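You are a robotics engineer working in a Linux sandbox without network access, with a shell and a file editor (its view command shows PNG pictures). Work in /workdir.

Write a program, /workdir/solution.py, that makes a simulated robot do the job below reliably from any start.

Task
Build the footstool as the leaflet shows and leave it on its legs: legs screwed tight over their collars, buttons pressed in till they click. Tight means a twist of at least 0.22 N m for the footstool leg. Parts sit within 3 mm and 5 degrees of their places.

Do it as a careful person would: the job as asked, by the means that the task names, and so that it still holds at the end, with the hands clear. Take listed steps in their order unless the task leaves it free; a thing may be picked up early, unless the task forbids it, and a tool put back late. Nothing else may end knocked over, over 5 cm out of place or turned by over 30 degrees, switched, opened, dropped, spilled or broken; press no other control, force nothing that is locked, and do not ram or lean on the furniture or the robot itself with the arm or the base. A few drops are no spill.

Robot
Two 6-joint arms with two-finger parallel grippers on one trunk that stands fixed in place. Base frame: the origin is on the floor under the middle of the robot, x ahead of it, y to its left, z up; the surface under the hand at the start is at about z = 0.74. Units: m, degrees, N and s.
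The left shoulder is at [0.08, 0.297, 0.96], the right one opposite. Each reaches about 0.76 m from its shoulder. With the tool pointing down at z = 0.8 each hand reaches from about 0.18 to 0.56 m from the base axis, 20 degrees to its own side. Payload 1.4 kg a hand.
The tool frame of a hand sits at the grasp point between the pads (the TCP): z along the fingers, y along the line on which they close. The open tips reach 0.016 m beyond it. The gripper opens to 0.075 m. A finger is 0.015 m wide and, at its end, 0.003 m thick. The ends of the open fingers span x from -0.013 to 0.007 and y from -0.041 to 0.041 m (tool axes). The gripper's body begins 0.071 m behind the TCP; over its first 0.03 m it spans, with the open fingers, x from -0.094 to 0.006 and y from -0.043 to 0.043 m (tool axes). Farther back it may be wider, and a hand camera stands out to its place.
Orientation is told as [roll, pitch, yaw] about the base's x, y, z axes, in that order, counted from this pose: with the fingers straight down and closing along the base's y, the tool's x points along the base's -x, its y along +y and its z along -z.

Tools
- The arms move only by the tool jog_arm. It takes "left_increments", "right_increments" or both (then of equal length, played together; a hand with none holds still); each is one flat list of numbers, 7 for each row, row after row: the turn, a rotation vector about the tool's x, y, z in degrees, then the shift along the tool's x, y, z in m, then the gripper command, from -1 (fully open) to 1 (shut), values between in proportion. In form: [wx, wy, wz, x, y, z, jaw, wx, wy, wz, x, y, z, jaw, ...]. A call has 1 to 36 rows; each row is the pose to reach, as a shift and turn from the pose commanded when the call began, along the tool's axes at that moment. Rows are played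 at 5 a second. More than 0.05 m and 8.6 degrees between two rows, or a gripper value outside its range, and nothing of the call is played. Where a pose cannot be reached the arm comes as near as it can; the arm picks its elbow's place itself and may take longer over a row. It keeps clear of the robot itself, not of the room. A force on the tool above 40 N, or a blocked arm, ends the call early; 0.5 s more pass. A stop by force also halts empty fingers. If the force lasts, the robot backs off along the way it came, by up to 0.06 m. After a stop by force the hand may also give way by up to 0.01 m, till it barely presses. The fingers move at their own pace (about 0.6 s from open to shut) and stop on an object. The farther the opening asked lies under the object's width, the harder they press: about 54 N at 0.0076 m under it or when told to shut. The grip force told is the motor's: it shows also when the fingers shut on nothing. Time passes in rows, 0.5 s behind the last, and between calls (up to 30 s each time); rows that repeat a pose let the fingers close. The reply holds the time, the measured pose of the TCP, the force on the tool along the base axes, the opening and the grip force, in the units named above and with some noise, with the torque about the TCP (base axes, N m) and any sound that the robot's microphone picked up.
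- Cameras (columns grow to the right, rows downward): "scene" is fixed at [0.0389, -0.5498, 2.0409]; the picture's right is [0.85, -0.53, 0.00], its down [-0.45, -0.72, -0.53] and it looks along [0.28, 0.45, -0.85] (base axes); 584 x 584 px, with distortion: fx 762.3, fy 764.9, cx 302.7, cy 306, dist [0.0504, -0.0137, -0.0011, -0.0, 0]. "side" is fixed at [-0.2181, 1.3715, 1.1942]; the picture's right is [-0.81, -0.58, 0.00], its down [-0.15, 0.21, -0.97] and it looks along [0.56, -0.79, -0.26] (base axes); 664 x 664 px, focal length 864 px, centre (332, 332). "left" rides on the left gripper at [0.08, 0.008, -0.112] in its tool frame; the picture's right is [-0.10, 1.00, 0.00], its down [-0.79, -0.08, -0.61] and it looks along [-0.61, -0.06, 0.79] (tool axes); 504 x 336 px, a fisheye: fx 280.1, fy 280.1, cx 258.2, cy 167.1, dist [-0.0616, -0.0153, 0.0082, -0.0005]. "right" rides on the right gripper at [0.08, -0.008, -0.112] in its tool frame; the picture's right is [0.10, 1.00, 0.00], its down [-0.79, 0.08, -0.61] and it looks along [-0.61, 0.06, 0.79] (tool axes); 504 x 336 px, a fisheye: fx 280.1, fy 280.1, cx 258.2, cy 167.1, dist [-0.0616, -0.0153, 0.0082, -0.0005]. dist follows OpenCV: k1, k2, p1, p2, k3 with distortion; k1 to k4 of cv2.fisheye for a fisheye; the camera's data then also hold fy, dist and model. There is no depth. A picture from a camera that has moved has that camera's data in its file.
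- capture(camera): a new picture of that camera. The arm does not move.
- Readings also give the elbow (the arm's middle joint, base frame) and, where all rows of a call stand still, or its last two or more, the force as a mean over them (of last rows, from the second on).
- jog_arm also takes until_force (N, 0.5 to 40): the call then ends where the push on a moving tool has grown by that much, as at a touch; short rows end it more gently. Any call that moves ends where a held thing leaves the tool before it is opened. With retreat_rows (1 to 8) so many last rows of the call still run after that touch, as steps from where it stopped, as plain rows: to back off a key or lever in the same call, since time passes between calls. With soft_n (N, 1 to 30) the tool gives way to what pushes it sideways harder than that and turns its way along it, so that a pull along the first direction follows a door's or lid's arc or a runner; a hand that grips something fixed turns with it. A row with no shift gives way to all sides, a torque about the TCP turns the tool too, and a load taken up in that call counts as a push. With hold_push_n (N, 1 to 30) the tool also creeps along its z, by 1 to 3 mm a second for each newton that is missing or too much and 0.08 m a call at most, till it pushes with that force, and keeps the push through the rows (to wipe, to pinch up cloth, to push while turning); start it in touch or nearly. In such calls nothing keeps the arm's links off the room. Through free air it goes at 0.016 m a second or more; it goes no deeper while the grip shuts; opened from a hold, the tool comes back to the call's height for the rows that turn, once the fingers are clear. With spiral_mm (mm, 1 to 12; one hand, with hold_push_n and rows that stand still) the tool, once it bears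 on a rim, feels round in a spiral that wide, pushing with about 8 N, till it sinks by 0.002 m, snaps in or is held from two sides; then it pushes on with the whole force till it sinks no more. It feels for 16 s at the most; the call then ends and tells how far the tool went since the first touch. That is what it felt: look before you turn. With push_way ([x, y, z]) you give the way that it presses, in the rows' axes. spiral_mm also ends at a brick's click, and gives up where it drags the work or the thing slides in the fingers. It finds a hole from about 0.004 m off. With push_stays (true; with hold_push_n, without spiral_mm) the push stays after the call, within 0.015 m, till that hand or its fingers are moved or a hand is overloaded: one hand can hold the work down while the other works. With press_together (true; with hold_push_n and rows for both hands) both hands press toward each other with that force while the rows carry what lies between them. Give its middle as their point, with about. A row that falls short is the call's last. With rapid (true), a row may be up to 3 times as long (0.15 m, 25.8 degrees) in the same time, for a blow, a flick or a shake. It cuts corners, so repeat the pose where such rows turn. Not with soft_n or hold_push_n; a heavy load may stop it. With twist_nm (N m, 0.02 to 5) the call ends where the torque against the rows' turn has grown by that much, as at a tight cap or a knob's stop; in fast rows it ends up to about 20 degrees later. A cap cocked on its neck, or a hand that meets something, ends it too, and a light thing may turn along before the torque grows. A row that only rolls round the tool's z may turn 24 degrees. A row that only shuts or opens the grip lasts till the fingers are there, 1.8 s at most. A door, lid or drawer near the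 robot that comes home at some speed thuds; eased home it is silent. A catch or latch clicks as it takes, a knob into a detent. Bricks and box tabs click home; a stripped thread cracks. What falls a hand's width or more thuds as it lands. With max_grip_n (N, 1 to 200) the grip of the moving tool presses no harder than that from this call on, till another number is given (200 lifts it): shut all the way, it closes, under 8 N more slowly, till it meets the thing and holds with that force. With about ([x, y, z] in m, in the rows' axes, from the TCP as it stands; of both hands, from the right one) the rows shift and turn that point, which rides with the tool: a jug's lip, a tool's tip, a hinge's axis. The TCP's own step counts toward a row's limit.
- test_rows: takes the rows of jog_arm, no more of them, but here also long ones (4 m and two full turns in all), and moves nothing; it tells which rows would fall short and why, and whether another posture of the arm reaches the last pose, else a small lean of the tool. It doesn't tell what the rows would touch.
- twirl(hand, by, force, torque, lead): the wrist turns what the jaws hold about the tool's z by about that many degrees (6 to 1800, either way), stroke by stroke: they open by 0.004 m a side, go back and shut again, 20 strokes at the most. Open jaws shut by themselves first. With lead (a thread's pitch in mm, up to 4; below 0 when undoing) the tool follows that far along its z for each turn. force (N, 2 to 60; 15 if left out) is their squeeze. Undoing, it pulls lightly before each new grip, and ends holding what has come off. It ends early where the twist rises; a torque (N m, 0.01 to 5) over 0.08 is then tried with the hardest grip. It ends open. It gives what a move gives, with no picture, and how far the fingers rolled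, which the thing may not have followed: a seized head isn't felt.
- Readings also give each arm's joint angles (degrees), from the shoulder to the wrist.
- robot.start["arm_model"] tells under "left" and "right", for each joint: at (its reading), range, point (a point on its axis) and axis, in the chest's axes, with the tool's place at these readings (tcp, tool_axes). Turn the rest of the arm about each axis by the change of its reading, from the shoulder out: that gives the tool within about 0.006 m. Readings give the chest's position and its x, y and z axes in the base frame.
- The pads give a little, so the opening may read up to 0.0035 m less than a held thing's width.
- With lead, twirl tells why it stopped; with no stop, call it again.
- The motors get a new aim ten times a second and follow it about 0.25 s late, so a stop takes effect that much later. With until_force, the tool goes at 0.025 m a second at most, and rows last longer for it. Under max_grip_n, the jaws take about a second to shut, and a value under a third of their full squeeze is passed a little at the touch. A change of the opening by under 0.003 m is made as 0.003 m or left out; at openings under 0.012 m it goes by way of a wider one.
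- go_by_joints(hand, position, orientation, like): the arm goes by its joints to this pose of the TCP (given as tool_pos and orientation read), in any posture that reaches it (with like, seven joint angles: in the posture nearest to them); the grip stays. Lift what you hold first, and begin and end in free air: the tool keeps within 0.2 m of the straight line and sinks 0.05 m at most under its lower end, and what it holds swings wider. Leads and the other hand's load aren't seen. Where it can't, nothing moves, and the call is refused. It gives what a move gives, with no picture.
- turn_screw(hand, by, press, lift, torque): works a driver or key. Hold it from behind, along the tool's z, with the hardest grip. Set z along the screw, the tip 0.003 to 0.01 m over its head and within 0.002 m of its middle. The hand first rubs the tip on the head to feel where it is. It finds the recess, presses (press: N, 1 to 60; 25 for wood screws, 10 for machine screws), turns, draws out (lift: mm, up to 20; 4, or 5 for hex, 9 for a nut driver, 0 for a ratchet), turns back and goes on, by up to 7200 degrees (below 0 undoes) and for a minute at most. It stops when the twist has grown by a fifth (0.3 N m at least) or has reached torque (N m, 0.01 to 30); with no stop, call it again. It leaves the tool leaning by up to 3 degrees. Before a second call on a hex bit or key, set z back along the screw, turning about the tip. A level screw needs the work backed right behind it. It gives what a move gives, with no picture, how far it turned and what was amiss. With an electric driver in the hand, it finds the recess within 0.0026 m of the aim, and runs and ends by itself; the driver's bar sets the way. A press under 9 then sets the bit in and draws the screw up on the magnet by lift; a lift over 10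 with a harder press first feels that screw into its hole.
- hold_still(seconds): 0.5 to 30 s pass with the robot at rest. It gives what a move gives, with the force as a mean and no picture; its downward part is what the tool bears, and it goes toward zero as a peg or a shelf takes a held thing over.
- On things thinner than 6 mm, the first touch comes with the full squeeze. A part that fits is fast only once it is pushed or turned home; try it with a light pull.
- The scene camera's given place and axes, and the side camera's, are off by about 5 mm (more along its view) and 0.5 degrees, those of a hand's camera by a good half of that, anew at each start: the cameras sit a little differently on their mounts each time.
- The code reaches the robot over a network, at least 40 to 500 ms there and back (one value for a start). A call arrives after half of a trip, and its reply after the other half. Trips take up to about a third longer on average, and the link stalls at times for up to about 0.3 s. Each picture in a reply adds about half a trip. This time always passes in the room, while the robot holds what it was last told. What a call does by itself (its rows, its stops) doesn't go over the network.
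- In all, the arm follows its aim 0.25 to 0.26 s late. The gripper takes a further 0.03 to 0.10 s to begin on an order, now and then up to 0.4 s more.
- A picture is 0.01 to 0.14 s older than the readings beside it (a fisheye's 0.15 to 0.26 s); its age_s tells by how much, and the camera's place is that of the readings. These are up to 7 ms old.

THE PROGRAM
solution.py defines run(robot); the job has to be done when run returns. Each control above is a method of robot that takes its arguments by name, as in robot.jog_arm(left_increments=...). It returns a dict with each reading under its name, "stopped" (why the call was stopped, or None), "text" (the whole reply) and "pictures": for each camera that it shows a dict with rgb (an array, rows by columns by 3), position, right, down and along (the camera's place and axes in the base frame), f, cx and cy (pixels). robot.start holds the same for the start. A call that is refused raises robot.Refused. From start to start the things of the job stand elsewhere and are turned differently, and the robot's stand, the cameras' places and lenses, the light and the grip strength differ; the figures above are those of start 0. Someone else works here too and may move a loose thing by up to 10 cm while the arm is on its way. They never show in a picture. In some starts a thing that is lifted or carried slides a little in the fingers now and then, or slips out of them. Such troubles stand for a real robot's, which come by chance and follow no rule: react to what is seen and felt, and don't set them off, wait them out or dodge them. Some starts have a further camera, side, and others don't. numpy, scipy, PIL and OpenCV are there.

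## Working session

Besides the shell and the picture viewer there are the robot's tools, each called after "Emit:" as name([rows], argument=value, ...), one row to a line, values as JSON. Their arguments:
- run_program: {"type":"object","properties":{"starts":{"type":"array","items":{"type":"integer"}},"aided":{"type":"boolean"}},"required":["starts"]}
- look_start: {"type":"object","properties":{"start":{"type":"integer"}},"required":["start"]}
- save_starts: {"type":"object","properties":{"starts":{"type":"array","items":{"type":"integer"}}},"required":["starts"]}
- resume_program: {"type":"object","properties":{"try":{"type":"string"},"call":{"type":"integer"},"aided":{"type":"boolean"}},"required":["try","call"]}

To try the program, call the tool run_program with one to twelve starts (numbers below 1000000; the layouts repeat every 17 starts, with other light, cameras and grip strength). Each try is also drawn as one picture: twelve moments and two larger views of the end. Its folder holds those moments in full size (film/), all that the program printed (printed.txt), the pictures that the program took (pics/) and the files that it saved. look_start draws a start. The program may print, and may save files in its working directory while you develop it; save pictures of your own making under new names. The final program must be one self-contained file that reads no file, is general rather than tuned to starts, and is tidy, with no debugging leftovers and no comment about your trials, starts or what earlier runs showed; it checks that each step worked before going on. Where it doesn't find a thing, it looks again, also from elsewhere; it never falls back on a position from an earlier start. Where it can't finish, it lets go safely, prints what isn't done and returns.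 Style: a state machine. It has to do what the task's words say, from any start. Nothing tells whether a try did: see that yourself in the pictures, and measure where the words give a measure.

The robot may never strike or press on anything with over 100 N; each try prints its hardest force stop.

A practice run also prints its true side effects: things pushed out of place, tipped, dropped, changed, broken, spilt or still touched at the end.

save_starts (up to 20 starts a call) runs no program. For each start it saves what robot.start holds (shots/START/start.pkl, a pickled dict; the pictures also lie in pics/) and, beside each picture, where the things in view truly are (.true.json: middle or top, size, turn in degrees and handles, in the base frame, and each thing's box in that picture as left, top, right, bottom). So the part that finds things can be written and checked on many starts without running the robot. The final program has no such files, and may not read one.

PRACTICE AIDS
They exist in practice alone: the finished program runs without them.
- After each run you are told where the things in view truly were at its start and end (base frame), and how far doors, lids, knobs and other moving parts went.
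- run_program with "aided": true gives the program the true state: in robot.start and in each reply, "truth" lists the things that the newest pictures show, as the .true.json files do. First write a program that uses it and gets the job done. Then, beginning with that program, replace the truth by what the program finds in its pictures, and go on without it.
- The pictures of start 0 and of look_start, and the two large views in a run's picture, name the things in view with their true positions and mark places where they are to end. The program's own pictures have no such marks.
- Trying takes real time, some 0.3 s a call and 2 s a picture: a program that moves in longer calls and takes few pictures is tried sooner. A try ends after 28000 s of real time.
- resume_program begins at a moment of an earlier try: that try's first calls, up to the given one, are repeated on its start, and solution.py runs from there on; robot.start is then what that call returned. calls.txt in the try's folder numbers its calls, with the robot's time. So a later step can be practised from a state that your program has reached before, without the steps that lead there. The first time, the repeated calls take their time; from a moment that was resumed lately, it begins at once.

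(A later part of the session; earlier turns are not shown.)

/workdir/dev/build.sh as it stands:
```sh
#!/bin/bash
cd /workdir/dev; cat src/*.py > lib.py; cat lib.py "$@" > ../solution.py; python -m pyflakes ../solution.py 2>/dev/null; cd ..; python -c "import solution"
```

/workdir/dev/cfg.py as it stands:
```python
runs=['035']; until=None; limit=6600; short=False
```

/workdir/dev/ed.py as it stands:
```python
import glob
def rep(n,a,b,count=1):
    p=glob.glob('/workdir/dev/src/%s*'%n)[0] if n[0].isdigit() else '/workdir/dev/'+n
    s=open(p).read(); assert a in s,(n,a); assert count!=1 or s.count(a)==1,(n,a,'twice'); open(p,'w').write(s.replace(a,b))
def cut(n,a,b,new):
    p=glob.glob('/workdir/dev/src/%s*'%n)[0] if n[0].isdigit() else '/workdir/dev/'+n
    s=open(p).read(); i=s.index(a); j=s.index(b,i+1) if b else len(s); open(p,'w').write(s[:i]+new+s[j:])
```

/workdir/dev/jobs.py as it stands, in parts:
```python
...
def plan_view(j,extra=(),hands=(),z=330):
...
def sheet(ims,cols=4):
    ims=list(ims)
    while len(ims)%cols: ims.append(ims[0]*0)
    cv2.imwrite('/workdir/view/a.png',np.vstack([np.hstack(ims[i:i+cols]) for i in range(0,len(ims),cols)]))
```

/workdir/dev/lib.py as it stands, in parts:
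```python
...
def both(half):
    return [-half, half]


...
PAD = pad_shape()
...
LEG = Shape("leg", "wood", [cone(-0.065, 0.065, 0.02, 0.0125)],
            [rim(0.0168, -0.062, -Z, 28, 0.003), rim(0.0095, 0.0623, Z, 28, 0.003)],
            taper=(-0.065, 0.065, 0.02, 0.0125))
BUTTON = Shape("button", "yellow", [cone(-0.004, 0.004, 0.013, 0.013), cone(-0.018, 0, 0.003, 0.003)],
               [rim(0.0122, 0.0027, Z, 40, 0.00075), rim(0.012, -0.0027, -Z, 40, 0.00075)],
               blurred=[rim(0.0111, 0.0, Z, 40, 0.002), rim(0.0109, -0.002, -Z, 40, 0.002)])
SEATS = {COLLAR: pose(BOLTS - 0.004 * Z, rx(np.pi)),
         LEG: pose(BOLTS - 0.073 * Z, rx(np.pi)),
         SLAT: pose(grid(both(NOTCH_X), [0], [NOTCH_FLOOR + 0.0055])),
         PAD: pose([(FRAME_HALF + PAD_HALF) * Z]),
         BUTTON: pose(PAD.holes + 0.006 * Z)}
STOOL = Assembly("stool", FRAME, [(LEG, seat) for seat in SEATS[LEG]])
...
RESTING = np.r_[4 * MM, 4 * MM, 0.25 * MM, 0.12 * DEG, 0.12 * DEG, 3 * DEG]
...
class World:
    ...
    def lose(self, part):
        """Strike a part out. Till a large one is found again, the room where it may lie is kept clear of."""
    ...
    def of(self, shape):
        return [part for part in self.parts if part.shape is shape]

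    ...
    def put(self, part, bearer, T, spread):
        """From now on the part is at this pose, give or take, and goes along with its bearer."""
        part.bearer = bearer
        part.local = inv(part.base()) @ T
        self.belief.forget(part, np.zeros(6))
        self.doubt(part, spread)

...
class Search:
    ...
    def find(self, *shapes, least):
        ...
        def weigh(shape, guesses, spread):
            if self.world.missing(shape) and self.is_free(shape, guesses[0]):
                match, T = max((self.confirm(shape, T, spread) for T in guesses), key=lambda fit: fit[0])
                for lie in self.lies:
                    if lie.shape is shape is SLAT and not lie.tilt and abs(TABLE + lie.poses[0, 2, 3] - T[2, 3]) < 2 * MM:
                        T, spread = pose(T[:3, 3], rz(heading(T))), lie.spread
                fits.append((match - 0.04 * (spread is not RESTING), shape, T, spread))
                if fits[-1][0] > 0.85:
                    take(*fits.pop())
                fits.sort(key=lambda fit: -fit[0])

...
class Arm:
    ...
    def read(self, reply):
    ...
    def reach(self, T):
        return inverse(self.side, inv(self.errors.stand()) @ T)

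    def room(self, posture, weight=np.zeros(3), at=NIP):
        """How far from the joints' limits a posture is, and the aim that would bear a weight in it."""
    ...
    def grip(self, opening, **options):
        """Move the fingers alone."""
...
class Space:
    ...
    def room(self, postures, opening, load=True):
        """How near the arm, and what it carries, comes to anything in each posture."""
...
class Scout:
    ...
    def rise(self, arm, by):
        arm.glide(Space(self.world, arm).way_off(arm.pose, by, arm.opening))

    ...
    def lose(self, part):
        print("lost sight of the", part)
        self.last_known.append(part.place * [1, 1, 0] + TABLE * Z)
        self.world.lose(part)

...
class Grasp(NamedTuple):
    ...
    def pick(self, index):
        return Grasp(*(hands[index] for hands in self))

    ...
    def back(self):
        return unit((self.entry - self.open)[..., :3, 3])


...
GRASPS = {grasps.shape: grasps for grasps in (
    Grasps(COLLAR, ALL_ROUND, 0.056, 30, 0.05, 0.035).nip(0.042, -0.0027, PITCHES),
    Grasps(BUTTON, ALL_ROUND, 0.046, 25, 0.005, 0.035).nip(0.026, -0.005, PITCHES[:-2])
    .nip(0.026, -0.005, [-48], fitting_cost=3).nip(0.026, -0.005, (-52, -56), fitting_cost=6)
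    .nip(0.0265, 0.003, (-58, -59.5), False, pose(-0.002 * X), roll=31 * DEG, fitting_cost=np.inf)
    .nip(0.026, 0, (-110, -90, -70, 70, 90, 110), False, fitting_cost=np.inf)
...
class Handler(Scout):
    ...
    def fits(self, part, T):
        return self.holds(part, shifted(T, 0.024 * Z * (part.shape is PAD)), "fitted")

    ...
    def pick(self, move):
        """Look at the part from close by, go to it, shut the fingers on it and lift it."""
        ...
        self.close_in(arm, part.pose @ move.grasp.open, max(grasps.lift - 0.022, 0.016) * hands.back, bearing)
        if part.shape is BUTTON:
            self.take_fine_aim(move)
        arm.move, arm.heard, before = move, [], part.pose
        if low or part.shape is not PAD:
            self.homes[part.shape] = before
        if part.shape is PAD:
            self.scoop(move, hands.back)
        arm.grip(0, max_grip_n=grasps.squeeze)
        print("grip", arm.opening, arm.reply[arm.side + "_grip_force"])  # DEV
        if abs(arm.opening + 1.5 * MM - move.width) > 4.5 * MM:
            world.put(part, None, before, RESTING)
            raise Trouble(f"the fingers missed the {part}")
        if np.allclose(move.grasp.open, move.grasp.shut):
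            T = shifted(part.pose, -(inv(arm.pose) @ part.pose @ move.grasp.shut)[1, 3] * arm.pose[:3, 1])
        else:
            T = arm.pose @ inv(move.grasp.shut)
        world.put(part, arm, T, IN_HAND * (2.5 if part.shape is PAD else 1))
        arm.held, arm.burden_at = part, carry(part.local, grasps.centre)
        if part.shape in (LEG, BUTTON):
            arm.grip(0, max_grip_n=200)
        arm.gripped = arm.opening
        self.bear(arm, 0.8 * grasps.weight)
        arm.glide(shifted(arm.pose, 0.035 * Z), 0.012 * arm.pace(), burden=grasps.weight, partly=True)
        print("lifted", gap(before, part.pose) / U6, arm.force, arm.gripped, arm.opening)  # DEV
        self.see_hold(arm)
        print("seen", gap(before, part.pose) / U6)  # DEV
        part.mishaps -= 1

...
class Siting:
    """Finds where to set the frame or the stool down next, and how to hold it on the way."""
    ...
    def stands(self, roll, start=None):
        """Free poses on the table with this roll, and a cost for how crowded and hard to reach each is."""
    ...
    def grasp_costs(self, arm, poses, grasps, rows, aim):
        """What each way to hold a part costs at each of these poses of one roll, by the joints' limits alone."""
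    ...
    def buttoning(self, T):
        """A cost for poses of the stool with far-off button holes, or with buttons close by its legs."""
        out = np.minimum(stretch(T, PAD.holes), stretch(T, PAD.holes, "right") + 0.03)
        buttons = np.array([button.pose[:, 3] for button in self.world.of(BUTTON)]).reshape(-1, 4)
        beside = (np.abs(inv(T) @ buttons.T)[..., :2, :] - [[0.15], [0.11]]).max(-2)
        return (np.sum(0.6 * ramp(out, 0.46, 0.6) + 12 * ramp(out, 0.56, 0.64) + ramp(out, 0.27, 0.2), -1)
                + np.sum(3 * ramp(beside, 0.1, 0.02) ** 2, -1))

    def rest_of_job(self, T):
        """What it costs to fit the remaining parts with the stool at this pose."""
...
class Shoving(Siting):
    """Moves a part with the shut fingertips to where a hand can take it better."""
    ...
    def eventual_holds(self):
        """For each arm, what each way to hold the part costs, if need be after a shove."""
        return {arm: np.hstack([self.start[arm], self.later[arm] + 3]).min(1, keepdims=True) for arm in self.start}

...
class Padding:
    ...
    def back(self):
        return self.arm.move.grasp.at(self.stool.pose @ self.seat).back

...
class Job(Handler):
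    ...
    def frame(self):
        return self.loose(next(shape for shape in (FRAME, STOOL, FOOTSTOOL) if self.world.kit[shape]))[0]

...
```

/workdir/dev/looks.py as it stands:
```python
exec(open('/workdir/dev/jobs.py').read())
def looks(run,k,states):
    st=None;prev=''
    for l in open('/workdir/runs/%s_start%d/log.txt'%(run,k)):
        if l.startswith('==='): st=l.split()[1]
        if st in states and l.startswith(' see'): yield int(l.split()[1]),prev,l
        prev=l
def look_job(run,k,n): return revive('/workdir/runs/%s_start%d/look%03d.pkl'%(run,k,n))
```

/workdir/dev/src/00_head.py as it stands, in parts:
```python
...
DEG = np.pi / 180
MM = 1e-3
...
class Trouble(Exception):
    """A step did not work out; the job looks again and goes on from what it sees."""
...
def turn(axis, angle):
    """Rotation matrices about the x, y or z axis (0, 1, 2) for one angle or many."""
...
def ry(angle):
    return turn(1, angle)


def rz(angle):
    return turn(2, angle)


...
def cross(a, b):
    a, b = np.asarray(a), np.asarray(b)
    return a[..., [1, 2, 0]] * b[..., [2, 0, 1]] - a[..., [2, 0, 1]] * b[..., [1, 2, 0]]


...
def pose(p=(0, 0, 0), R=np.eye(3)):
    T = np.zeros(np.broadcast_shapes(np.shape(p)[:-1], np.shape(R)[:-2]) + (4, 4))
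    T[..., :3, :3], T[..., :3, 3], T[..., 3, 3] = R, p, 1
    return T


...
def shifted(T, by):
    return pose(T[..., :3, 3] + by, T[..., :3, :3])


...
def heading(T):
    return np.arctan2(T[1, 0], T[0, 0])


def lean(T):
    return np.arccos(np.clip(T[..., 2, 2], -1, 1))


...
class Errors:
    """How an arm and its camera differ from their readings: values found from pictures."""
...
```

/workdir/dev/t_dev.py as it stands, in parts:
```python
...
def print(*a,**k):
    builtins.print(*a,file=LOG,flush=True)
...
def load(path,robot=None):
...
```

```bash
cd /workdir/dev; cat fake.py; cat sum2.sh; cat tsearch.py
```

```text
# kinematic dry run of the whole job
exec(open('/workdir/dev/jobs.py').read())
import types
OUT=[]
def print(*a,**k):
    if str(a[0]).split()[0] not in ('grip','grasp','nudge','feel','in','lowered','released','put','stroke','tighten','frame','lifted','seen','pad','bearing','rubbed','press','let','shoving','shoved'): OUT.append(' '.join(map(str,a)))
def checkpoint(job,state):
    if state!=CFG.get('st'): OUT.append('== %s cpu %.0f t %.0f'%(state,time.process_time()-CFG['c0'],CFG['t']))
    if state!=CFG.get('st') and state in ('turn_over','slats','pad','buttons'):
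        v=job.__dict__.pop('view',None); dump(job,'/workdir/dev/jobs/%d_%s.pkl'%(CFG['k'],state)); job.view=v
    CFG['st']=state
    CFG['n']=CFG.get('n',0)*(state==CFG.get('s0'))+1; CFG['s0']=state
    if state==CFG['until'] or CFG['n']>(5 if state=='turn_over' else 22): raise Halt
def follow(s,postures,rest=2,jaw=None,burden=None,free=True,**o):
    if burden is not None: s.burden=burden
    for _ in range(3): s.q=s.q+postures[-1]-s.posture
    if jaw is not None: s.opening=s.jaw=np.ravel(jaw)[-1]
    s.reply['stopped']=None; CFG['t']+=.2*(len(postures)+rest)+.8
def grip(s,o,**k): s.jaw=o; s.opening=o or CFG['w']; CFG['t']+=1.8
Arm.follow,Arm.grip=follow,grip; Arm.clicked=lambda s:True
def look(s,arm,*w): s.view=types.SimpleNamespace(seen=dict.fromkeys(s.world.parts,1),missed=set()); CFG['t']+=.5; return True
Scout.look=look; World.find_again=lambda *a:True
_pick=Handler.pick
def pick(s,m):
    CFG['w']=m.width
    if m.stop is not None: CFG['ex'].append((m.part.shape,m.stop,(0,0,255) if abs(m.stop[2,2])<.5 else (0,160,0) if m.stop[2,2]>0 else (255,0,255)))
    if m.part.shape is PAD: CFG['h'].append((m.part.pose@m.grasp.open,(255,0,0))); CFG['ex'].append((PAD,m.part.pose,(255,0,0)))
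    _pick(s,m)
Handler.pick=pick
def stroke(s): s.sweep(s.first); s.sweep(s.last); CFG['t']+=9.5*1500*DEG/(s.first-s.last); s.leg.fast=True
Screwing.stroke=stroke
def dry(k,until=None,prep=None,begin='clear_bench'):
    CFG['k']=k; j=job_of(k) if begin=='clear_bench' else load('/workdir/dev/jobs/%d_%s.pkl'%(k,begin)); OUT.clear(); CFG.update(until=until,c0=time.process_time(),t=0,ex=[],h=[],st=None)
    for a in j.arms: a.robot=types.SimpleNamespace(Refused=FloatingPointError); a.reply={a.side+'_grip_force':0}
    if prep: prep(j)
    j0=job_of(k) if begin=='clear_bench' else load('/workdir/dev/jobs/%d_%s.pkl'%(k,begin))
    try: j.run(begin)
    except Halt: pass
    CFG['until']=None; checkpoint(j,'end')
    return j,plan_view(j0,CFG['ex'],CFG['h'],z=260)
if __name__=='__main__':
    from multiprocessing import Pool
    def one(k):
        try: im=dry(k,os.environ.get('UNTIL'),None,os.environ.get('BEGIN','clear_bench'))[1]
        except Exception: OUT.append(traceback.format_exc()); im=plan_view(job_of(k),z=260)
        open('/tmp/dry%d.txt'%k,'w').write('\n'.join(OUT)+'\n'); return im
    ks=[int(a) for a in sys.argv[1:]] or range(17)
    with __import__('multiprocessing').get_context('fork').Pool(2) as p: sheet(p.map(one,ks,1),5)
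for k in ${@:-$(seq 0 16)}; do echo "--- $k buttons: $(grep '^fetch button' /tmp/dry$k.txt | awk '{printf "%s%.0f%s ",substr($7,1,1),$9,($12=="False"?"":"*")}') $(tail -1 /tmp/dry$k.txt)";  grep -v '^==\|^screw\|^fetch button\|^fetch collar\|^fetch leg\|shift button\|shift slat\|shift frame' /tmp/dry$k.txt | sed 's/ at .[^]]*]//;s/shift stool//;s/fetch //;s/ False//;s/cost //'| cut -c1-90 | uniq | head -9 | tr '\n' ';'; echo; done
exec(open('/workdir/dev/looks.py').read())
run=sys.argv[1]; ims=[]
for s in sys.argv[2:]:
    k,n0=map(int,s.split(':'))
    N=sorted(int(f[-8:-4].strip('k')) for f in glob.glob('/workdir/runs/%s_start%d/look*.pkl'%(run,k))); N=[n for n in N if n>n0][:int(os.environ.get("NV",12))]
    j=look_job(run,k,N[0]); views=[]; have=set(j.world.parts); j.world.unsafe.update({sh:0 for sh in KIT if sh.radius>.15 and j.world.missing(sh)})
    for n in N:
        v=look_job(run,k,n).view; v.arm=[a for a in j.arms if a.side==v.arm.side][0]; views.append(v)
        if len(views)>1:
            t0=time.time(); Search(j.world,views[-5:],LIES+ODD_LIES).find_all(max(0.68,0.9-0.04*len(views))); print(s,n,'%.1fs'%(time.time()-t0),[sh.name for sh in KIT if j.world.missing(sh)])
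            if not any(map(j.world.missing,KIT)): break
    for v in (views*2)[:3]:
        im=np.clip(v.rgb*min(2.2,200/np.percentile(v.rgb,97)),0,255).astype(np.uint8)
        for p in set(j.world.parts)-have:
            for u in v.project(carry(p.pose,Trace(v,p.shape,p.pose,[]).points)): cv2.circle(im,tuple(np.round(u).astype(int)),1,(0,255,0),-1)
        ims.append(im[...,::-1])
sheet(ims,3)
```

```bash
cd /workdir/dev; python - <<'E'
from ed import *
rep('35',"                if fits[-1][0] > 0.85:\n","                if fits[-1][0] > 0.85 and (spread is RESTING or shape is not BUTTON):\n")
rep('60',"""        arm.grip(0, max_grip_n=grasps.squeeze)
        print("grip", arm.opening, arm.reply[arm.side + "_grip_force"])  # DEV
        if abs(arm.opening + 1.5 * MM - move.width) > 4.5 * MM:
            world.put(part, None, before, RESTING)
            raise Trouble(f"the fingers missed the {part}")
""","""        for squeeze in (grasps.squeeze, 200)[:1 + (part.shape in (LEG, BUTTON))]:
            arm.grip(0, max_grip_n=squeeze)
            print("grip", arm.opening, arm.reply[arm.side + "_grip_force"])  # DEV
            if abs(arm.opening + 1.5 * MM - move.width) > 4.5 * MM:
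                world.put(part, None, before, RESTING)
                if part.shape is BUTTON and lean(before) > 20 * DEG:  # It may lie another way up.
                    self.lose(part)
                    arm.grip(grasps.opening)
                    self.rise(arm, 0.05)
                raise Trouble(f"the fingers missed the {part}")
""")
rep('60',"""        if part.shape in (LEG, BUTTON):
            arm.grip(0, max_grip_n=200)
        arm.gripped""","""        arm.gripped""")
E
bash build.sh t_dev.py; grep -n "lost sight\|find " ../runs/035_start83/log.txt | tail -8; cat looks.py | head -60; cat jobs.py
```

```text
773:  find button tilt 44 [375.81 378.86 753.03] match 0.86
784:lost sight of the button at [0.373, 0.381, 0.752]
789:  find button tilt 44 [380.74 377.48 753.08] match 0.85
800:lost sight of the button at [0.378, 0.377, 0.752]
805:  find button tilt 44 [382.18 376.63 753.1 ] match 0.87
902:lost sight of the button at [0.492, 0.189, 0.975]
1075:lost sight of the button at [0.365, -0.376, 0.753]
1080:  find button tilt 178 [ 372.01 -360.93  744.31] match 0.89
exec(open('/workdir/dev/jobs.py').read())
def looks(run,k,states):
    st=None;prev=''
    for l in open('/workdir/runs/%s_start%d/log.txt'%(run,k)):
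        if l.startswith('==='): st=l.split()[1]
        if st in states and l.startswith(' see'): yield int(l.split()[1]),prev,l
        prev=l
def look_job(run,k,n): return revive('/workdir/runs/%s_start%d/look%03d.pkl'%(run,k,n))
# post-survey jobs of all 17 layouts
import sys,os; sys.path.insert(0,'/workdir/dev')
os.chdir('/tmp')
exec(open('/workdir/dev/lib.py').read()); exec(open('/workdir/dev/t_dev.py').read()); print=builtins.print
def job_of(k,legs=False):
    j=load('/workdir/dev/jobs/%d.pkl'%k); w=j.world
    w.fixtures[1:]=[obstacle(prism(s.corners,TABLE,TABLE+.3,Z+.3*X)) for s,_ in w.fixtures[1:]]
    if legs:
        for sh in (COLLAR,LEG):
            for p,s in zip(w.of(sh),SEATS[sh]): w.put(p,j.frame,j.frame.pose@s,SEATED); p.fast=True
        w.unite(j.frame,STOOL)
    return j
def plan_view(j,extra=(),hands=(),z=330):
    im=np.full((int(.85*z),int(1.45*z),3),255,np.uint8)
    def px(P): return np.int32(np.c_[(.9-P[:,1])*z,(.88-P[:,0])*z])
    def body(sh,T,c,t=1):
        for s in sh.solids: cv2.polylines(im,[cv2.convexHull(px(carry(T,s.corners)))],True,c,t)
    cv2.polylines(im,[cv2.convexHull(px(j.world.table.corners))],True,(200,150,100))
    for sh,T in j.world.bodies()+j.world.fixtures: body(sh,T,(0,0,0) if sh not in (FRAME,LEG,COLLAR) else (170,170,170))
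    for sh,T,c in extra: body(sh,T,c)
    for T,c in hands: cv2.arrowedLine(im,*map(tuple,px(carry(T,[.166*Z,0*Z]))),c,2,tipLength=.2); cv2.circle(im,tuple(px(carry(T,[[-.08,0,.112]]))[0]),3,c,-1)
    for r in ROOT.values(): cv2.circle(im,tuple(px(r[None])[0]),6,(0,0,0))
    return im
def sheet(ims,cols=4):
    ims=list(ims)
    while len(ims)%cols: ims.append(ims[0]*0)
    cv2.imwrite('/workdir/view/a.png',np.vstack([np.hstack(ims[i:i+cols]) for i in range(0,len(ims),cols)]))
```

```bash
cd /workdir/dev; sed -n 762,806p ../runs/035_start83/log.txt | cut -c1-130
```

```text
fine miss [ 1.35 -0.08 -0.91]
grip 0.0246 22.4
lifted [ 2.77 -5.57 40.47 -0.82 -0.49 -0.01] [ 0.1  0.1 -2.2] 0.0241 0.0241
 see 1292 l [-0.34 -0.38 -0.01] !rac:0.96/-1 but:0.92/12
seen [ 3.39 -5.44 41.15 -2.17 -0.78 -1.73]
STOP ['time: 2460.3', "left joints allow a turn about the tool's z of: [170.0, -60.0]", 'stops so far: 1', 'stopped in row 7 (left
buttons: the left arm was stopped: stopped in row 7 (left hand): the held thing left the tool; the commanded pose is now the measu
=== buttons call 1295 t 2462 cpu 104
lost sight of the button at [0.363, 0.355, 0.782]
 see 1300 l [0.53 0.2  0.31] 
 see 1303 l [ 0.01 -0.01  0.21] 
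  find button tilt 44 [375.81 378.86 753.03] match 0.86
fetch button at [0.376, 0.379, 0.753] left cost 3.0 pitch 30 False
 see 1306 l [-0.22  0.07 -0.35] 
  nudge [ -0.25   0.87 -17.93]
grasp miss [-0.52 -0.85  0.22]
 see 1311 l [-0.15 -0.19 -0.08] !but:0.00/-1
grip 0.0036 25.5
buttons: the fingers missed the button at [0.373, 0.381, 0.752]
=== buttons call 1313 t 2492 cpu 104
fetch button at [0.373, 0.381, 0.752] left cost 3.2 pitch 30 False
 see 1319 l [-0.03  0.07 -0.11] !but:0.00/-1
lost sight of the button at [0.373, 0.381, 0.752]
buttons: the button at [0.373, 0.381, 0.752] is not where it should be
=== buttons call 1320 t 2501 cpu 104
 see 1323 l [-0.   -0.34  0.25] 
 see 1326 l [-0.06  0.03 -0.21] 
  find button tilt 44 [380.74 377.48 753.08] match 0.85
fetch button at [0.381, 0.377, 0.753] left cost 4.8 pitch 30 False
 see 1329 l [-0.25  0.23 -0.2 ] 
  nudge [  0.06   1.11 -15.37]
grasp miss [0.23 0.46 0.84]
 see 1333 l [0.21 0.18 0.09] !but:0.00/-1
grip 0.0168 21.1
buttons: the fingers missed the button at [0.378, 0.377, 0.752]
=== buttons call 1335 t 2526 cpu 105
fetch button at [0.378, 0.377, 0.752] left cost 4.6 pitch 30 False
 see 1341 l [ 0.09 -0.18 -0.08] !but:0.00/-1
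lost sight of the button at [0.378, 0.377, 0.752]
buttons: the button at [0.378, 0.377, 0.752] is not where it should be
=== buttons call 1342 t 2536 cpu 106
 see 1345 l [0.01 0.   0.17] 
 see 1348 l [-0.12 -0.1  -0.15] 
  find button tilt 44 [382.18 376.63 753.1 ] match 0.87
fetch button at [0.382, 0.377, 0.753] left cost 6.0 pitch 30 False
```

```bash
cd /workdir/dev; NV=4 python tsearch.py 035 83:1295 83:1320 83:1342 2>&1 | cut -c1-140; grep -n "find button tilt" ../runs/03[145]_start*/log.txt | grep -v "tilt 0 " | cut -c1-130 | head -30
```

```text
  find button tilt 178 [378.68 377.72 744.03] match 0.89
83:1295 1303 0.5s []
  find button tilt 179 [383.89 379.44 744.04] match 0.89
83:1320 1326 0.6s []
  find button tilt 178 [385.22 378.58 744.15] match 0.89
83:1342 1348 0.6s []
../runs/031_start20/log.txt:136:  find button tilt 89 [ 233.7  -420.69  752.85] match 0.74
../runs/031_start20/log.txt:662:  find button tilt 89 [430.5  125.67 752.98] match 0.83
../runs/031_start20/log.txt:779:  find button tilt 40 [429.52 130.37 759.88] match 0.82
../runs/031_start30/log.txt:18:  find button tilt 42 [ 462.03 -310.31  753.5 ] match 0.91
../runs/031_start30/log.txt:860:  find button tilt 45 [ 361.47 -168.51  753.47] match 0.84
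../runs/031_start30/log.txt:869:  find button tilt 44 [ 361.53 -168.47  753.48] match 0.89
../runs/031_start30/log.txt:878:  find button tilt 45 [ 361.51 -168.32  753.49] match 0.89
../runs/031_start30/log.txt:887:  find button tilt 45 [ 361.06 -168.02  753.47] match 0.89
../runs/031_start30/log.txt:896:  find button tilt 44 [ 361.15 -167.9   753.45] match 0.89
../runs/031_start30/log.txt:905:  find button tilt 44 [ 361.21 -167.34  753.42] match 0.89
../runs/031_start30/log.txt:914:  find button tilt 44 [ 361.25 -167.17  753.44] match 0.89
../runs/031_start30/log.txt:923:  find button tilt 44 [ 361.22 -167.14  753.43] match 0.89
../runs/031_start33/log.txt:18:  find button tilt 43 [307.28   7.64 753.01] match 0.90
../runs/031_start39/log.txt:60:  find button tilt 44 [599.97 -20.21 753.33] match 0.88
../runs/031_start39/log.txt:992:  find button tilt 44 [332.08 324.97 753.37] match 0.88
../runs/031_start39/log.txt:1279:  find button tilt 179 [305.27 317.96 744.13] match 0.84
../runs/031_start42/log.txt:21:  find button tilt 10 [ 498.49 -346.51  766.68] match 0.82
../runs/031_start43/log.txt:703:  find button tilt 88 [ 543.69 -239.98  752.98] match 0.76
../runs/031_start46/log.txt:56:  find button tilt 33 [519.65  21.51 761.44] match 0.84
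../runs/031_start46/log.txt:887:  find button tilt 89 [ 426.49 -331.81  753.38] match 0.74
../runs/031_start46/log.txt:944:  find button tilt 44 [719.6  -34.95 752.92] match 0.88
../runs/031_start46/log.txt:966:  find button tilt 44 [733.4 -20.  753.5] match 0.86
../runs/031_start46/log.txt:975:  find button tilt 45 [728.55 -38.89 753.54] match 0.89
../runs/031_start46/log.txt:984:  find button tilt 44 [736.32 -44.59 753.26] match 0.89
../runs/031_start46/log.txt:993:  find button tilt 44 [730.88 -38.88 753.56] match 0.89
../runs/031_start46/log.txt:1002:  find button tilt 44 [732.63 -37.63 753.66] match 0.89
../runs/031_start46/log.txt:1011:  find button tilt 44 [733.88 -37.45 753.39] match 0.89
../runs/034_start41/log.txt:18:  find button tilt 6 [499.45  20.07 765.38] match 0.85
../runs/034_start41/log.txt:396:  find button tilt 43 [512.01 -64.54 753.5 ] match 0.85
../runs/034_start41/log.txt:537:  find button tilt 89 [601.78 -19.77 753.14] match 0.89
```

```bash
cd /workdir/dev; for s in 031:30:860 031:39:992 031:39:1279 031:43:703 031:46:887 031:46:944 034:41:396 034:41:537 031:20:662; do IFS=: read r k l <<< "$s"; c=$(head -$l ../runs/${r}_start$k/log.txt | grep '^===' | tail -1 | awk '{print $4}'); echo -n "$s: "; sed -n ${l}p ../runs/${r}_start$k/log.txt | cut -c1-22 | tr '\n' ' '; NV=6 python tsearch.py $r $k:$c 2>&1 | grep find | cut -c1-100 | tr '\n' ' '; echo; done
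```

```text
031:30:860:   find button tilt 45    find button tilt 45 [ 360.76 -168.2   753.53] match 0.84 
031:39:992:   find button tilt 44  
031:39:1279:   find button tilt 179   find button tilt 0 [303.19 301.55 758.02] match 0.84 
031:43:703:   find button tilt 88    find button tilt 88 [ 542.91 -240.19  753.11] match 0.77 
031:46:887:   find button tilt 89    find button tilt 90 [ 428.16 -330.1   753.68] match 0.76 
031:46:944:   find button tilt 44    find button tilt 44 [717.84 -37.43 754.14] match 0.88 
034:41:396:   find button tilt 43    find button tilt 44 [511.64 -65.74 753.49] match 0.87 
034:41:537:   find button tilt 89    find button tilt 89 [601.39 -19.18 753.13] match 0.89 
031:20:662:   find button tilt 89  
```

```bash
cd /workdir/dev; cat > tmp2.py <<'E'
exec(open('/workdir/dev/looks.py').read())
P=builtins.print
g=GRASPS[PAD]
def name(r):
    G=g.all.pick((r,0)); s=G.shut; long=abs(s[1,3])>.085 and abs(G.back[1])>.5
    return '%s as%+.0f sl%+.0f roll%+.0f p%.0f own%.1f'%('L' if long else 'S',100*(s[0,3] if long else s[1,3]),np.arcsin(cross(G.back,s[:3,2])[2])/DEG,s[2,1],lean(G.open)/DEG,g.costs[r])
ims=[]
for k in (8,5):
    job=load('/workdir/dev/jobs/%d_slats.pkl'%k); w=job.world; pad=w.of(PAD)[0]; arm=job.arms[1]
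    si=Siting(job,job.frame); sh=Shoving(job,pad); si.shoving=sh
    poses,costs=si.stands(0.0)
    ev=sh.eventual_holds()
    G=si.grasp_costs(arm,poses@shifted(SEATS[PAD][0],.024*Z),g,ev[arm].min(1),'fitted'); pd=G.min(0); b=si.buttoning(poses)
    P(k,len(poses),'pad',pad.place,heading(pad.pose)/DEG)
    tot=costs+b+pd
    for i in np.argsort(tot)[:40:4]:
        r=G[:,i].argmin(); end=job.fits(pad,poses[i]@SEATS[PAD][0])
        now=job.frame.local; job.frame.local=poses[i]; end=job.fits(pad,poses[i]@SEATS[PAD][0]); job.frame.local=now
        R=si.rest_of_job(poses[i])
        P('  ',poses[i][:2,3],'%.0f'%(heading(poses[i])/DEG),'site %.1f but %.1f pad %.1f'%(costs[i],b[i],pd[i]),name(r),'end %.1f'%end[arm][r].min(),'rest',np.diff(si.detail,prepend=0))
    ims.append(plan_view(job,[(STOOL,poses[tot.argmin()],(0,0,255))],z=420))
sheet(ims,2)
E
time python tmp2.py
```

```text
8 892 pad [0.51 0.45 0.77] 0.18206372805699547
   [0.49 0.14] 128 site 0.6 but 0.9 pad 4.5 L as-1 sl-20 roll+1 p72 own0.2 end 10.2 rest [ 0.93  0.61  0.57 50.  ]
   [0.46 0.11] 120 site 0.6 but 0.7 pad 5.0 L as+5 sl-20 roll+1 p72 own1.1 end 10.3 rest [ 0.72  0.53  0.49 50.  ]
   [0.49 0.14] 120 site 0.6 but 0.9 pad 5.3 L as+5 sl-20 roll+1 p72 own1.1 end 10.6 rest [ 0.86  0.55  0.51 50.  ]
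   [0.49 0.09] 90 site 0.5 but 1.3 pad 5.1 L as+6 sl+10 roll+1 p71 own0.9 end 10.4 rest [ 1.28  0.52  0.49 17.21]
   [0.46 0.11] 112 site 0.5 but 0.7 pad 5.8 L as+6 sl-10 roll+1 p71 own0.9 end 11.2 rest [ 0.66  0.49  0.45 50.  ]
   [0.46 0.11] 90 site 0.4 but 0.5 pad 6.4 L as+6 sl+10 roll+1 p71 own0.9 end 11.7 rest [ 0.47  0.44  0.4  25.02]
   [0.46 0.14] 98 site 0.5 but 0.4 pad 6.6 L as+10 sl-0 roll+1 p71 own2.4 end 11.2 rest [ 0.37  0.43  0.39 20.46]
   [0.46 0.07] 105 site 0.7 but 2.0 pad 4.8 L as+6 sl-10 roll+1 p71 own0.9 end 10.2 rest [ 2.04  0.57  0.53 50.  ]
   [0.44 0.07] 82 site 0.6 but 0.9 pad 6.1 L as+6 sl+10 roll+1 p71 own0.9 end 11.5 rest [ 0.89  0.44  0.4  24.79]
   [0.49 0.16] 105 site 0.6 but 0.6 pad 6.4 L as+10 sl-0 roll+1 p71 own2.4 end 11.1 rest [ 0.63  0.46  0.42 50.  ]
5 1007 pad [0.36 0.47 0.77] -1.1900415335307448
   [0.39 0.09] 120 site 0.5 but 0.2 pad 4.8 L as-1 sl-30 roll+1 p74 own0.6 end 10.4 rest [ 0.18  0.91  0.46 50.  ]
   [0.46 0.11] 120 site 0.5 but 0.7 pad 4.4 L as-1 sl-20 roll+1 p72 own0.2 end 9.9 rest [ 0.72  1.33  0.6  18.14]
   [0.42 0.11] 112 site 0.5 but 0.2 pad 5.1 L as+5 sl-20 roll+1 p72 own1.1 end 10.3 rest [ 0.18  0.96  0.4  26.23]
   [0.46 0.16] 128 site 0.7 but 0.5 pad 4.7 L as-1 sl-20 roll+1 p72 own0.2 end 10.2 rest [ 0.5   1.19  0.51 29.8 ]
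   [0.46 0.16] 15 site 0.4 but 0.5 pad 5.0 L as+1 sl+20 roll-1 p72 own0.2 end 10.1 rest [ 0.5   1.18  0.51 50.  ]
   [0.39 0.14] 112 site 0.4 but 0.0 pad 5.4 L as+5 sl-20 roll+1 p72 own1.1 end 10.5 rest [ 0.04  0.77  0.32 50.  ]
   [0.44 0.16] 112 site 0.5 but 0.2 pad 5.2 L as+6 sl-10 roll+1 p71 own0.9 end 10.5 rest [ 0.17  1.    0.37 50.  ]
   [0.46 0.14] 98 site 0.5 but 0.4 pad 5.1 L as+6 sl-0 roll+1 p71 own0.9 end 10.3 rest [ 0.37  1.11  0.42 50.  ]
   [0.42 0.09] 112 site 0.5 but 0.3 pad 5.2 L as-1 sl-20 roll+1 p72 own0.2 end 10.7 rest [ 0.3   1.04  0.44 18.92]
   [0.42 0.16] 128 site 0.5 but 0.1 pad 5.4 L as+5 sl-30 roll+1 p74 own1.4 end 10.5 rest [ 0.1   0.84  0.4  50.  ]
real	0m16.894s
user	0m16.867s
sys	0m0.024s
```

```bash
cd /workdir/dev; sed -n 1,274p src/40_arm.py
```

```text
# ---------------------------------------------------------------- moving an arm

STIFFNESS = np.array([80.0, 80.0, 80.0, 10.0, 10.0, 10.0])
FRICTION = np.array([0.25, 1.1, 1.0, 0.62, 0.58, 0.64]) * DEG
SAG = np.array([0, 0, -0.2, 0.05, 0, 0.1]) * DEG
NIP = np.array([0, 0, -0.009])


class Arm:
    """One arm. Postures are true joint angles; the aims sent allow for errors, friction and load."""

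    ROWS = 30

    def __init__(self, robot, side):
        self.robot, self.side = robot, side
        self.heard = []
        self.read(robot.start)
        self.aim, self.jaw = self.q.copy(), OPEN
        self.in_step = False
        self.slack, self.way = np.zeros(6), np.zeros(6)
        self.sag, self.friction = SAG.copy(), FRICTION.copy()
        self.burden, self.burden_at = np.zeros(3), NIP
        self.held = self.move = self.gripped = None
        self.greys, self.stops = [], []
        picture = robot.start["pictures"].get(side) or robot.capture(camera=side)["pictures"][side]
        u, _, vt = np.linalg.svd(np.array([picture["right"], picture["down"], picture["along"]]).T)
        self.errors = Errors(side, inv(forward(side, self.q)) @ pose(picture["position"], u @ vt))

    def read(self, reply):
        side, sign = self.side, SIDE[self.side]
        j = reply[side + "_joint angles"]
        q = np.array([-sign * j[0], j[1], j[3] - 90, j[4] - 90, sign * (j[5] - 90), sign * j[6]]) * DEG
        told = pose(reply[side + "_tool_pos"],
                    Rotation.from_euler("xyz", reply[side + "_orientation"], degrees=True).as_matrix())
        weights = np.repeat([5.0, 0.75], 3)
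        A = jacobian(side, q) * weights[:, None]
        self.q = q + np.linalg.solve(A.T @ A + np.eye(6), A.T @ (gap(forward(side, q), told) * weights))
        self.opening = reply[side + "_grip_width"]
        self.force = np.array(reply[side + "_contact_force"])
        self.torque = np.array(reply[side + "_ft_torque"])
        self.reply = reply
        if reply.get("heard"):
            self.heard.append(str(reply["heard"]))
            print("HEARD", reply["heard"])  # DEV

    def load_torques(self, q=None):
        """What the outer force that the hand is meant to bear puts on the joints."""
        q = self.q if q is None else q
        if not self.burden.any():
            return np.zeros(6)
        q = q + self.errors.values[Errors.ZERO]
        return self.burden @ jacobian(self.side, q, carry(forward(self.side, q), self.burden_at))[:3]

    @property
    def posture(self):
        return self.errors.joints(self.q, self.slack, self.load_torques())

    @property
    def pose(self):
        return self.hand_at(self.posture)

    def hand_at(self, posture):
        return self.errors.stand() @ forward(self.side, posture)

    def reach(self, T):
        return inverse(self.side, inv(self.errors.stand()) @ T)

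    def room(self, posture, weight=np.zeros(3), at=NIP):
        """How far from the joints' limits a posture is, and the aim that would bear a weight in it."""
        q = posture - self.errors.values[Errors.ZERO]
        if norm(weight) < 2:
            return joint_room(q)
        T, places, axes, _ = chain(self.side, posture)
        point = T[..., :3, 3] + (T[..., :3, :3] @ at[..., None])[..., 0]
        give = np.sum(axes * cross(point[..., None, :] - places, weight), -1) / STIFFNESS
        sinking = np.nan_to_num(give ** 2 @ STIFFNESS / norm(weight) - 5 * MM * norm(weight))
        off = np.nan_to_num(norm(np.sum(give[..., None] * cross(axes, T[..., None, :3, 3] - places), -2)))
        return np.min([joint_room(q), joint_room(q - give) + 2 * DEG, np.interp(sinking, [0.02, 0.045, 0.06], [90, 10, 1.55]) * DEG,
                       np.interp(off, [0.045, 0.068, 0.082, 0.11], [90, 6, 2.5, 1.55]) * DEG], 0)

    def within_limits(self, posture):
        """The posture within the joints' limits that brings the hand nearest to where this one would."""
        zero = self.errors.values[Errors.ZERO]
        give = self.load_torques(posture - zero) / STIFFNESS
        low, high = zero + [JOINT_LOW + DEG + np.maximum(give, 0), JOINT_HIGH - DEG + np.minimum(give, 0)]
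        T, q, weights = forward(self.side, posture), np.clip(posture, low, high), np.repeat([1, 0.1], 3)
        for _ in range(4 * (q != posture).any()):
            J = jacobian(self.side, q) * weights[:, None] * ((q > low) & (q < high))
            step = np.linalg.solve(J.T @ J + 1e-3 * np.eye(6), J.T @ (weights * gap(forward(self.side, q), T)))
            q = np.clip(q + step, low, high)
        return q

    def clicked(self):
        """Whether something has been heard to snap in, and not to pop out again."""
        sounds = " ".join(self.heard)
        return max(sounds.rfind("snap"), sounds.rfind("click")) > sounds.rfind("pop")

    def pace(self):
        """A heavy load is moved slowly."""
        return 1 - 0.6 * ramp(norm(self.burden), 1, 6)

    def look(self):
        """Pictures come late, so the arm first has to stand still for a moment."""
        self.read(self.robot.hold_still(seconds=0.5))
        return View(self.robot.capture(camera=self.side)["pictures"][self.side], self)

    def rows_to(self, aim, back, length):
        """The rows that take the aim on to this one, as counted in a call, none of them too long."""
        step = gap(forward(self.side, self.aim), forward(self.side, aim))
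        count = int(max(norm(step[:3]) / 0.047, norm(step[3:]) / (8 * DEG)) / length) + 1
        steps, self.aim = back @ forward(self.side, np.linspace(self.aim, aim, count + 1)[1:]), aim
        return np.c_[rotvec(steps[:, :3, :3]) * TOOL_AXES / DEG, steps[:, :3, 3] * TOOL_AXES,
                     np.full(count, np.clip(1 - 2 * self.jaw / OPEN, -1, 1))].tolist()

    def eased(self, q, neutral):
        """A call counts as blocked if it ends farther off its aim than the force told accounts for. Gives a safe aim
        if one is needed: first the joints' friction is taken up the other way, then the hand is left to give."""
        J = jacobian(self.side, q)
        off = J[:3] @ (self.aim - q)
        excess = unit(off) @ (J[:3] - 5 * MM * STIFFNESS * inv(J).T[:3])
        best = neutral - 0.7 * self.friction * np.sign(excess)
        now, lowest = excess @ (self.aim - q), excess @ (best - q)
        if norm(off) < 0.046 or now < 0.036:
            return None
        print("  eased", np.array([norm(off), now, lowest]) / MM)  # DEV
        aim = self.aim + (best - self.aim) * ramp(0.035, now, min(lowest, now - MM))
        return q + (aim - q) * 0.045 / max(lowest, 0.045)

    def pause(self, steps):
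        """After how many steps to end a call: late, but where a load does not draw the hand far off its aim."""
        if len(steps) <= self.ROWS:
            return len(steps)
        read, aimed = (forward(self.side, np.array([step[i] for step in steps[2:self.ROWS]]))[:, :3, 3] for i in (1, 2))
        return self.ROWS - np.maximum(norm(aimed - read), 0.062)[::-1].argmin()

    def send(self, steps, **options):
        """Play steps: the joints' aim, the readings that it should lead to, the aim without friction, the opening."""
        self.regain_step()
        while steps:
            back, rows, later = inv(forward(self.side, self.aim)), [], len(steps) - self.pause(steps)
            while len(steps) > later and len(rows) < self.ROWS:
                aim, q, neutral, self.jaw = steps.pop(0)
                rows += self.rows_to(np.clip(aim, JOINT_LOW, JOINT_HIGH), back, 3 if options.get("rapid") else 1)
            aim = self.eased(q, neutral)
            if aim is not None:
                rows += self.rows_to(np.clip(aim, JOINT_LOW, JOINT_HIGH), back, 1)
                rows += rows[-1:] * 2
            self.read(self.robot.jog_arm(**{self.side + "_increments": sum(rows, [])}, **options))
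            if self.reply["stopped"] or "out of reach" in self.reply["text"]:
                print("STOP", [l for l in self.reply["text"].split("\n") if not l.startswith(("left_", "right_", "chest"))], self.q / DEG, self.aim / DEG, self.force)  # DEV
                self.lose_step()
                if "torque grew" in str(self.reply["stopped"]):
                    return
                self.stops += [self.q] * ("left the tool" not in str(self.reply["stopped"]))
                raise Trouble(f"the {self.side} arm was stopped: {self.reply['stopped'] or 'out of reach'}")

    def holding_aim(self):
        """The aim that keeps the hand where it is, with any weight that it bears."""
        aim = self.q + self.sag - self.load_torques() / STIFFNESS * bool(self.held and self.burden[2] < 0)
        return np.clip(aim, JOINT_LOW + DEG, JOINT_HIGH - DEG)

    def lose_step(self):
        self.aim, self.in_step = self.holding_aim(), False

    def regain_step(self):
        """After a call that ended at an aim of the robot's own choosing, set a known one."""
        if not self.in_step:
            aim = self.holding_aim()
            T = forward(self.side, aim)
            with suppress(self.robot.Refused):
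                self.read(self.robot.go_by_joints(
                    hand=self.side, position=T[:3, 3].tolist(), like=self.reply[self.side + "_joint angles"],
                    orientation=Rotation.from_matrix(T[:3, :3]).as_euler("xyz", degrees=True).tolist()))
                self.aim, self.in_step = (self.q.copy(), False) if self.reply["stopped"] else (aim, True)

    def follow(self, postures, rest=2, jaw=None, burden=None, free=True, **options):
        """Go through postures, a row each. In free air, learn how far each joint trails its aim."""
        if not np.isfinite(postures).all():
            raise Trouble(f"the {self.side} arm cannot reach that far")
        jaws = np.broadcast_to(self.jaw if jaw is None else jaw, len(postures))
        burdens = np.linspace(self.burden, self.burden if burden is None else burden, len(postures) + 1)
        start = last = self.q
        steps, way = [], np.zeros(6)
        idle = self.aim + self.load_torques() / STIFFNESS - self.q - self.sag
        idle = np.clip(idle, -0.8 * self.friction, 0.8 * self.friction)
        for posture, self.burden, jaw in zip(postures, burdens[1:], jaws):
            load = self.load_torques(posture - self.errors.values[Errors.ZERO])
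            q = self.errors.readings(posture, self.slack, load)
            moving = np.abs(q - last) > 0.03 * DEG
            way, last = np.where(moving, np.sign(q - last), way), np.where(moving, q, last)
            neutral = q + self.sag - load / STIFFNESS
            steps.append((neutral + np.where(way, way * self.friction, idle), q, neutral, jaw))
        self.send(steps + steps[-1:] * rest, **options)
        went = self.q - start
        far = np.abs(last - start) > 0.5 * DEG
        self.slack = np.where(far, way, np.clip(self.slack + went / (0.1 * DEG), -1, 1))
        if free and rest:
            short = np.clip(last - self.q, -DEG, DEG) * np.abs(way)
            turned = (way * self.way < 0) & ~far
            share = np.where(turned, 0.4, 0.1)
            self.friction = np.clip(self.friction + share * short * way, 0.4 * FRICTION, 1.6 * FRICTION)
            self.sag = np.clip(self.sag + (0.95 - share) * short, -3 * DEG, 3 * DEG)
        self.way = np.where(way != 0, way, self.way)

    def glide(self, T, step=0.012, partly=False, **options):
        """Go straight to a pose; if it need be reached only partly, as near as the joints allow."""
        start, way = self.pose, gap(self.pose, T)
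        count = int(max(norm(way[:3]), 0.2 * norm(way[3:])) / step) + 1
        postures = self.reach(np.array([moved(start, way * (i + 1) / count) for i in range(count)]))
        postures = [self.within_limits(posture) for posture in postures if np.isfinite(posture).all()]
        short = gap(self.hand_at(postures[-1]), T) if postures else way
        if not postures or max(norm(short[:3]), 0.1 * norm(short[3:])) > (0.03 if partly else 0.004):
            raise Trouble(f"the {self.side} arm cannot reach {np.round(T[:3, 3], 3)}")
        self.follow(postures, **options)

    def miss(self, T, point=NIP):
        return carry(T, point) - carry(self.pose, point)

    def settle(self, T, within=2.5 * MM, point=NIP, **options):
        for _ in range(3):
            if norm(self.miss(T, point)) > within:
                self.glide(T, **options)

    def home_in(self, T, push=np.zeros(3)):
        """Bring the open fingers to a grasp, aiming the farther beyond it the longer they fall short."""
        for _ in range(3):
            if norm(self.miss(T) @ T[:3, :3] * [1, 0.5, 1]) > 2 * MM:
                self.glide(shifted(T, push), free=False, partly=True)
                push = push + 0.6 * np.clip(self.miss(T), -5 * MM, 5 * MM)

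    def wrist_turn(self, point, way):
        """The turn of the wrist's joints that shifts a point of the hand this way, seen from above."""
        posture = self.posture
        J = jacobian(self.side, posture, carry(forward(self.side, posture), point))[:2] * [0, 0, 0, 1, 1, 0]
        return way[..., :2] @ np.linalg.solve(J @ J.T + 0.03 ** 2 * np.eye(2), J)

    def nudge(self, point, goal, within=0.5 * MM):
        """Bring a point of the hand over a goal by the wrist alone, whose joints move most finely."""
        for _ in range(5):
            way = goal - carry(self.pose, point)
            print("  nudge", way / MM)  # DEV
            if norm(way[:2]) < within:
                break
            self.follow([self.posture + self.wrist_turn(point, 0.85 * way)])

    def grip(self, opening, **options):
        """Move the fingers alone."""
        self.jaw = opening
        row = [0.0] * 6 + [float(np.clip(1 - 2 * opening / OPEN, -1, 1))]
        for _ in range(3):
            self.read(self.robot.jog_arm(**{self.side + "_increments": row}, **options))
            if self.reply["stopped"]:
                self.lose_step()
            if opening or self.reply[self.side + "_grip_force"] > 8:
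                break

    def swing(self, *postures, pace=1.0, **options):
        """Go by the joints through these postures, starting and ending gently."""
        if np.abs(self.sag).max() > 1.3 * DEG and norm(self.burden) < 1:  # No joint trails a known aim that far.
            self.sag = SAG.copy()
            self.lose_step()
        corners = [self.posture, *postures]
        path = np.vstack([np.linspace(a, b, 12) for a, b in zip(corners, corners[1:])])
        T = forward(self.side, path)
        turns = norm(rotvec(T[1:, :3, :3] @ T[:-1, :3, :3].transpose(0, 2, 1)))
        rows = np.max([norm(np.diff(T[:, :3, 3], axis=0)) / 0.04, turns / (6.8 * DEG),
                       np.abs(np.diff(path, axis=0)).max(1) / (12 * DEG)], 0)
        rows = np.r_[0, np.cumsum(rows / pace + 1e-9)]
        count = int(rows[-1]) + 2
        steps = np.minimum(1, np.minimum(np.arange(count) + 1.2, np.arange(count)[::-1] + 0.8) / 2)
        at = np.cumsum(steps) / steps.sum() * rows[-1]
        self.follow(np.array([np.interp(at, rows, joint) for joint in path.T]).T, **options)
```

```bash
cd /workdir/dev; cat > tmp2.py <<'E'
exec(open('/workdir/dev/looks.py').read())
P=builtins.print
g=GRASPS[PAD]
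def name(r):
    G=g.all.pick((r,0)); s=G.shut; long=abs(s[1,3])>.085 and abs(G.back[1])>.5
    return '%s as%+.0f sl%+.0f roll%+.0f p%.0f own%.1f'%('L' if long else 'S',100*(s[0,3] if long else s[1,3]),np.arcsin(cross(G.back,s[:3,2])[2])/DEG,s[2,1],lean(G.open)/DEG,g.costs[r])
P(LIMITS/DEG if 'LIMITS' in globals() else '')
for k in (8,5,0,3):
    job=load('/workdir/dev/jobs/%d_slats.pkl'%k); w=job.world; pad=w.of(PAD)[0]; arm=job.arms[1]
    P(k,arm.errors.values[Errors.ZERO]/DEG)
    for roll in (90,-90):
      for rel in (-60,-40,-20,0,20,40,60):
        out=[]
        for r in (.3,.35,.4,.45,.5,.55):
            T=pose([.06+r,.3,.943],rz(rel*DEG)@ry(-np.pi/2)@rz(roll*DEG))
            q=arm.reach(T); c=np.array([0,0,-.09])
            sag=min(arm.room(arm.reach(T@pose(R=turn(a,b))),g.weight,c) for a in range(3) for b in both(4.5*DEG))
            out.append('%4.0f/%3.0f'%(arm.room(q,g.weight,c)/DEG,sag/DEG))
        if k==8 or rel in(-40,0): P('  roll',roll,'rel %3d'%rel,*out, np.round(arm.reach(pose([.06+.35,.3,.943],T[:3,:3]))/DEG))
E
time python tmp2.py
```

```text
8 [-0.2   0.18 -1.37  8.01  2.    0.61]
  roll 90 rel -60  -21/-44  -20/-76   -7/-68   -4/-37   -1/-19    1/ -5 [ 32.  47.   9.  21. -88. -77.]
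  roll 90 rel -40  -15/-57  -13/-38   -8/-27   -3/-19    3/-11   10/ -3 [  33.   24.   64. -176.  -73.   88.]
  roll 90 rel -20  -33/-58  -26/-43  -20/-34  -14/-25   -8/-18   -1/-10 [  30.   20.   78. -187.  -50.   89.]
  roll 90 rel   0  -65/-98  -39/-58  -30/-43  -22/-33  -15/-24   -8/-17 [  18.   20.   88. -197.  -18.   90.]
  roll 90 rel  20  -57/-137  -44/-65  -32/-46  -24/-35  -17/-26  -10/-18 [  -3.   21.   91. -201.   23.   90.]
  roll 90 rel  40  -43/-86  -32/-56  -24/-42  -18/-32  -11/-24   -5/-16 [ -21.   19.   85. -191.   61.   91.]
  roll 90 rel  60   -4/-25  -35/-113   -6/-62   -4/-41    0/-28    6/-17 [-30.   6.  62. -99.  89. 148.]
  roll -90 rel -60   -8/-22   -8/-54   -6/-80   -5/-49   -0/-32    3/-20 [ 33.  35.  35.  11. -87. 100.]
  roll -90 rel -40  -39/-85  -31/-57  -24/-42  -17/-32  -11/-24   -4/-16 [  26.   19.   83. -191.  -66.  -91.]
  roll -90 rel -20  -57/-142  -43/-65  -32/-46  -24/-35  -17/-27  -10/-19 [   9.   21.   91. -200.  -29.  -90.]
  roll -90 rel   0  -77/-110  -41/-60  -30/-44  -23/-33  -16/-25   -9/-17 [ -13.   20.   89. -198.   13.  -90.]
  roll -90 rel  20  -35/-61  -28/-45  -21/-34  -15/-26   -8/-18   -2/-11 [ -27.   20.   79. -187.   47.  -89.]
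  roll -90 rel  40  -16/-52  -14/-37   -9/-27   -4/-19    3/-11    9/ -3 [ -31.   23.   66. -176.   71.  -88.]
  roll -90 rel  60  -16/-49   -9/-96   -1/-51    2/-29    5/-14    7/ -2 [-30.  22.  39. -84.  89. -24.]
5 [ 0.03 -0.21 -0.07 -0.89 -0.28  0.19]
  roll 90 rel -40   -9/-37   -4/-24    1/-15    7/ -7   14/  2   22/ 10 [  29.   29.   59. -176.  -69.   88.]
  roll 90 rel   0  -50/-70  -31/-45  -21/-32  -13/-22   -5/-14    2/ -5 [  13.   26.   82. -197.  -13.   90.]
  roll -90 rel -40  -34/-62  -23/-43  -15/-30   -7/-21   -0/-12    7/ -4 [  20.   25.   78. -191.  -60.  -91.]
  roll -90 rel   0  -50/-70  -31/-45  -21/-32  -13/-22   -5/-14    2/ -5 [ -13.   26.   82. -197.   13.  -90.]
0 [-0.02  0.02  0.36 -2.36  0.3   1.15]
  roll 90 rel -40   -9/-35   -4/-23    2/-13    9/ -5   16/  3   23/ 12 [  28.   31.   58. -176.  -68.   88.]
  roll 90 rel   0  -50/-67  -31/-44  -20/-31  -12/-21   -4/-12    2/ -4 [  12.   29.   81. -198.  -12.   89.]
  roll -90 rel -40  -34/-60  -23/-41  -14/-29   -6/-19    1/-11    8/ -2 [  19.   28.   77. -192.  -59.  -91.]
  roll -90 rel   0  -49/-67  -31/-44  -20/-31  -12/-21   -4/-12    2/ -4 [ -13.   29.   80. -198.   13.  -90.]
3 [-0.36 -0.3  -0.4   0.79  2.4  -0.  ]
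  roll 90 rel -40  -10/-39   -6/-26   -0/-17    6/ -8   13/ -0   20/  9 [  30.   29.   59. -175.  -70.   88.]
  roll 90 rel   0  -50/-71  -32/-46  -22/-33  -14/-24   -7/-15    1/ -7 [  15.   25.   82. -197.  -15.   89.]
  roll -90 rel -40  -34/-64  -24/-44  -16/-32   -9/-22   -2/-14    5/ -5 [  22.   24.   78. -190.  -62.  -91.]
  roll -90 rel   0  -53/-74  -33/-48  -23/-34  -14/-24   -7/-16    1/ -7 [ -12.   25.   83. -197.   12.  -90.]
real	0m0.873s
user	0m0.836s
sys	0m0.036s
```

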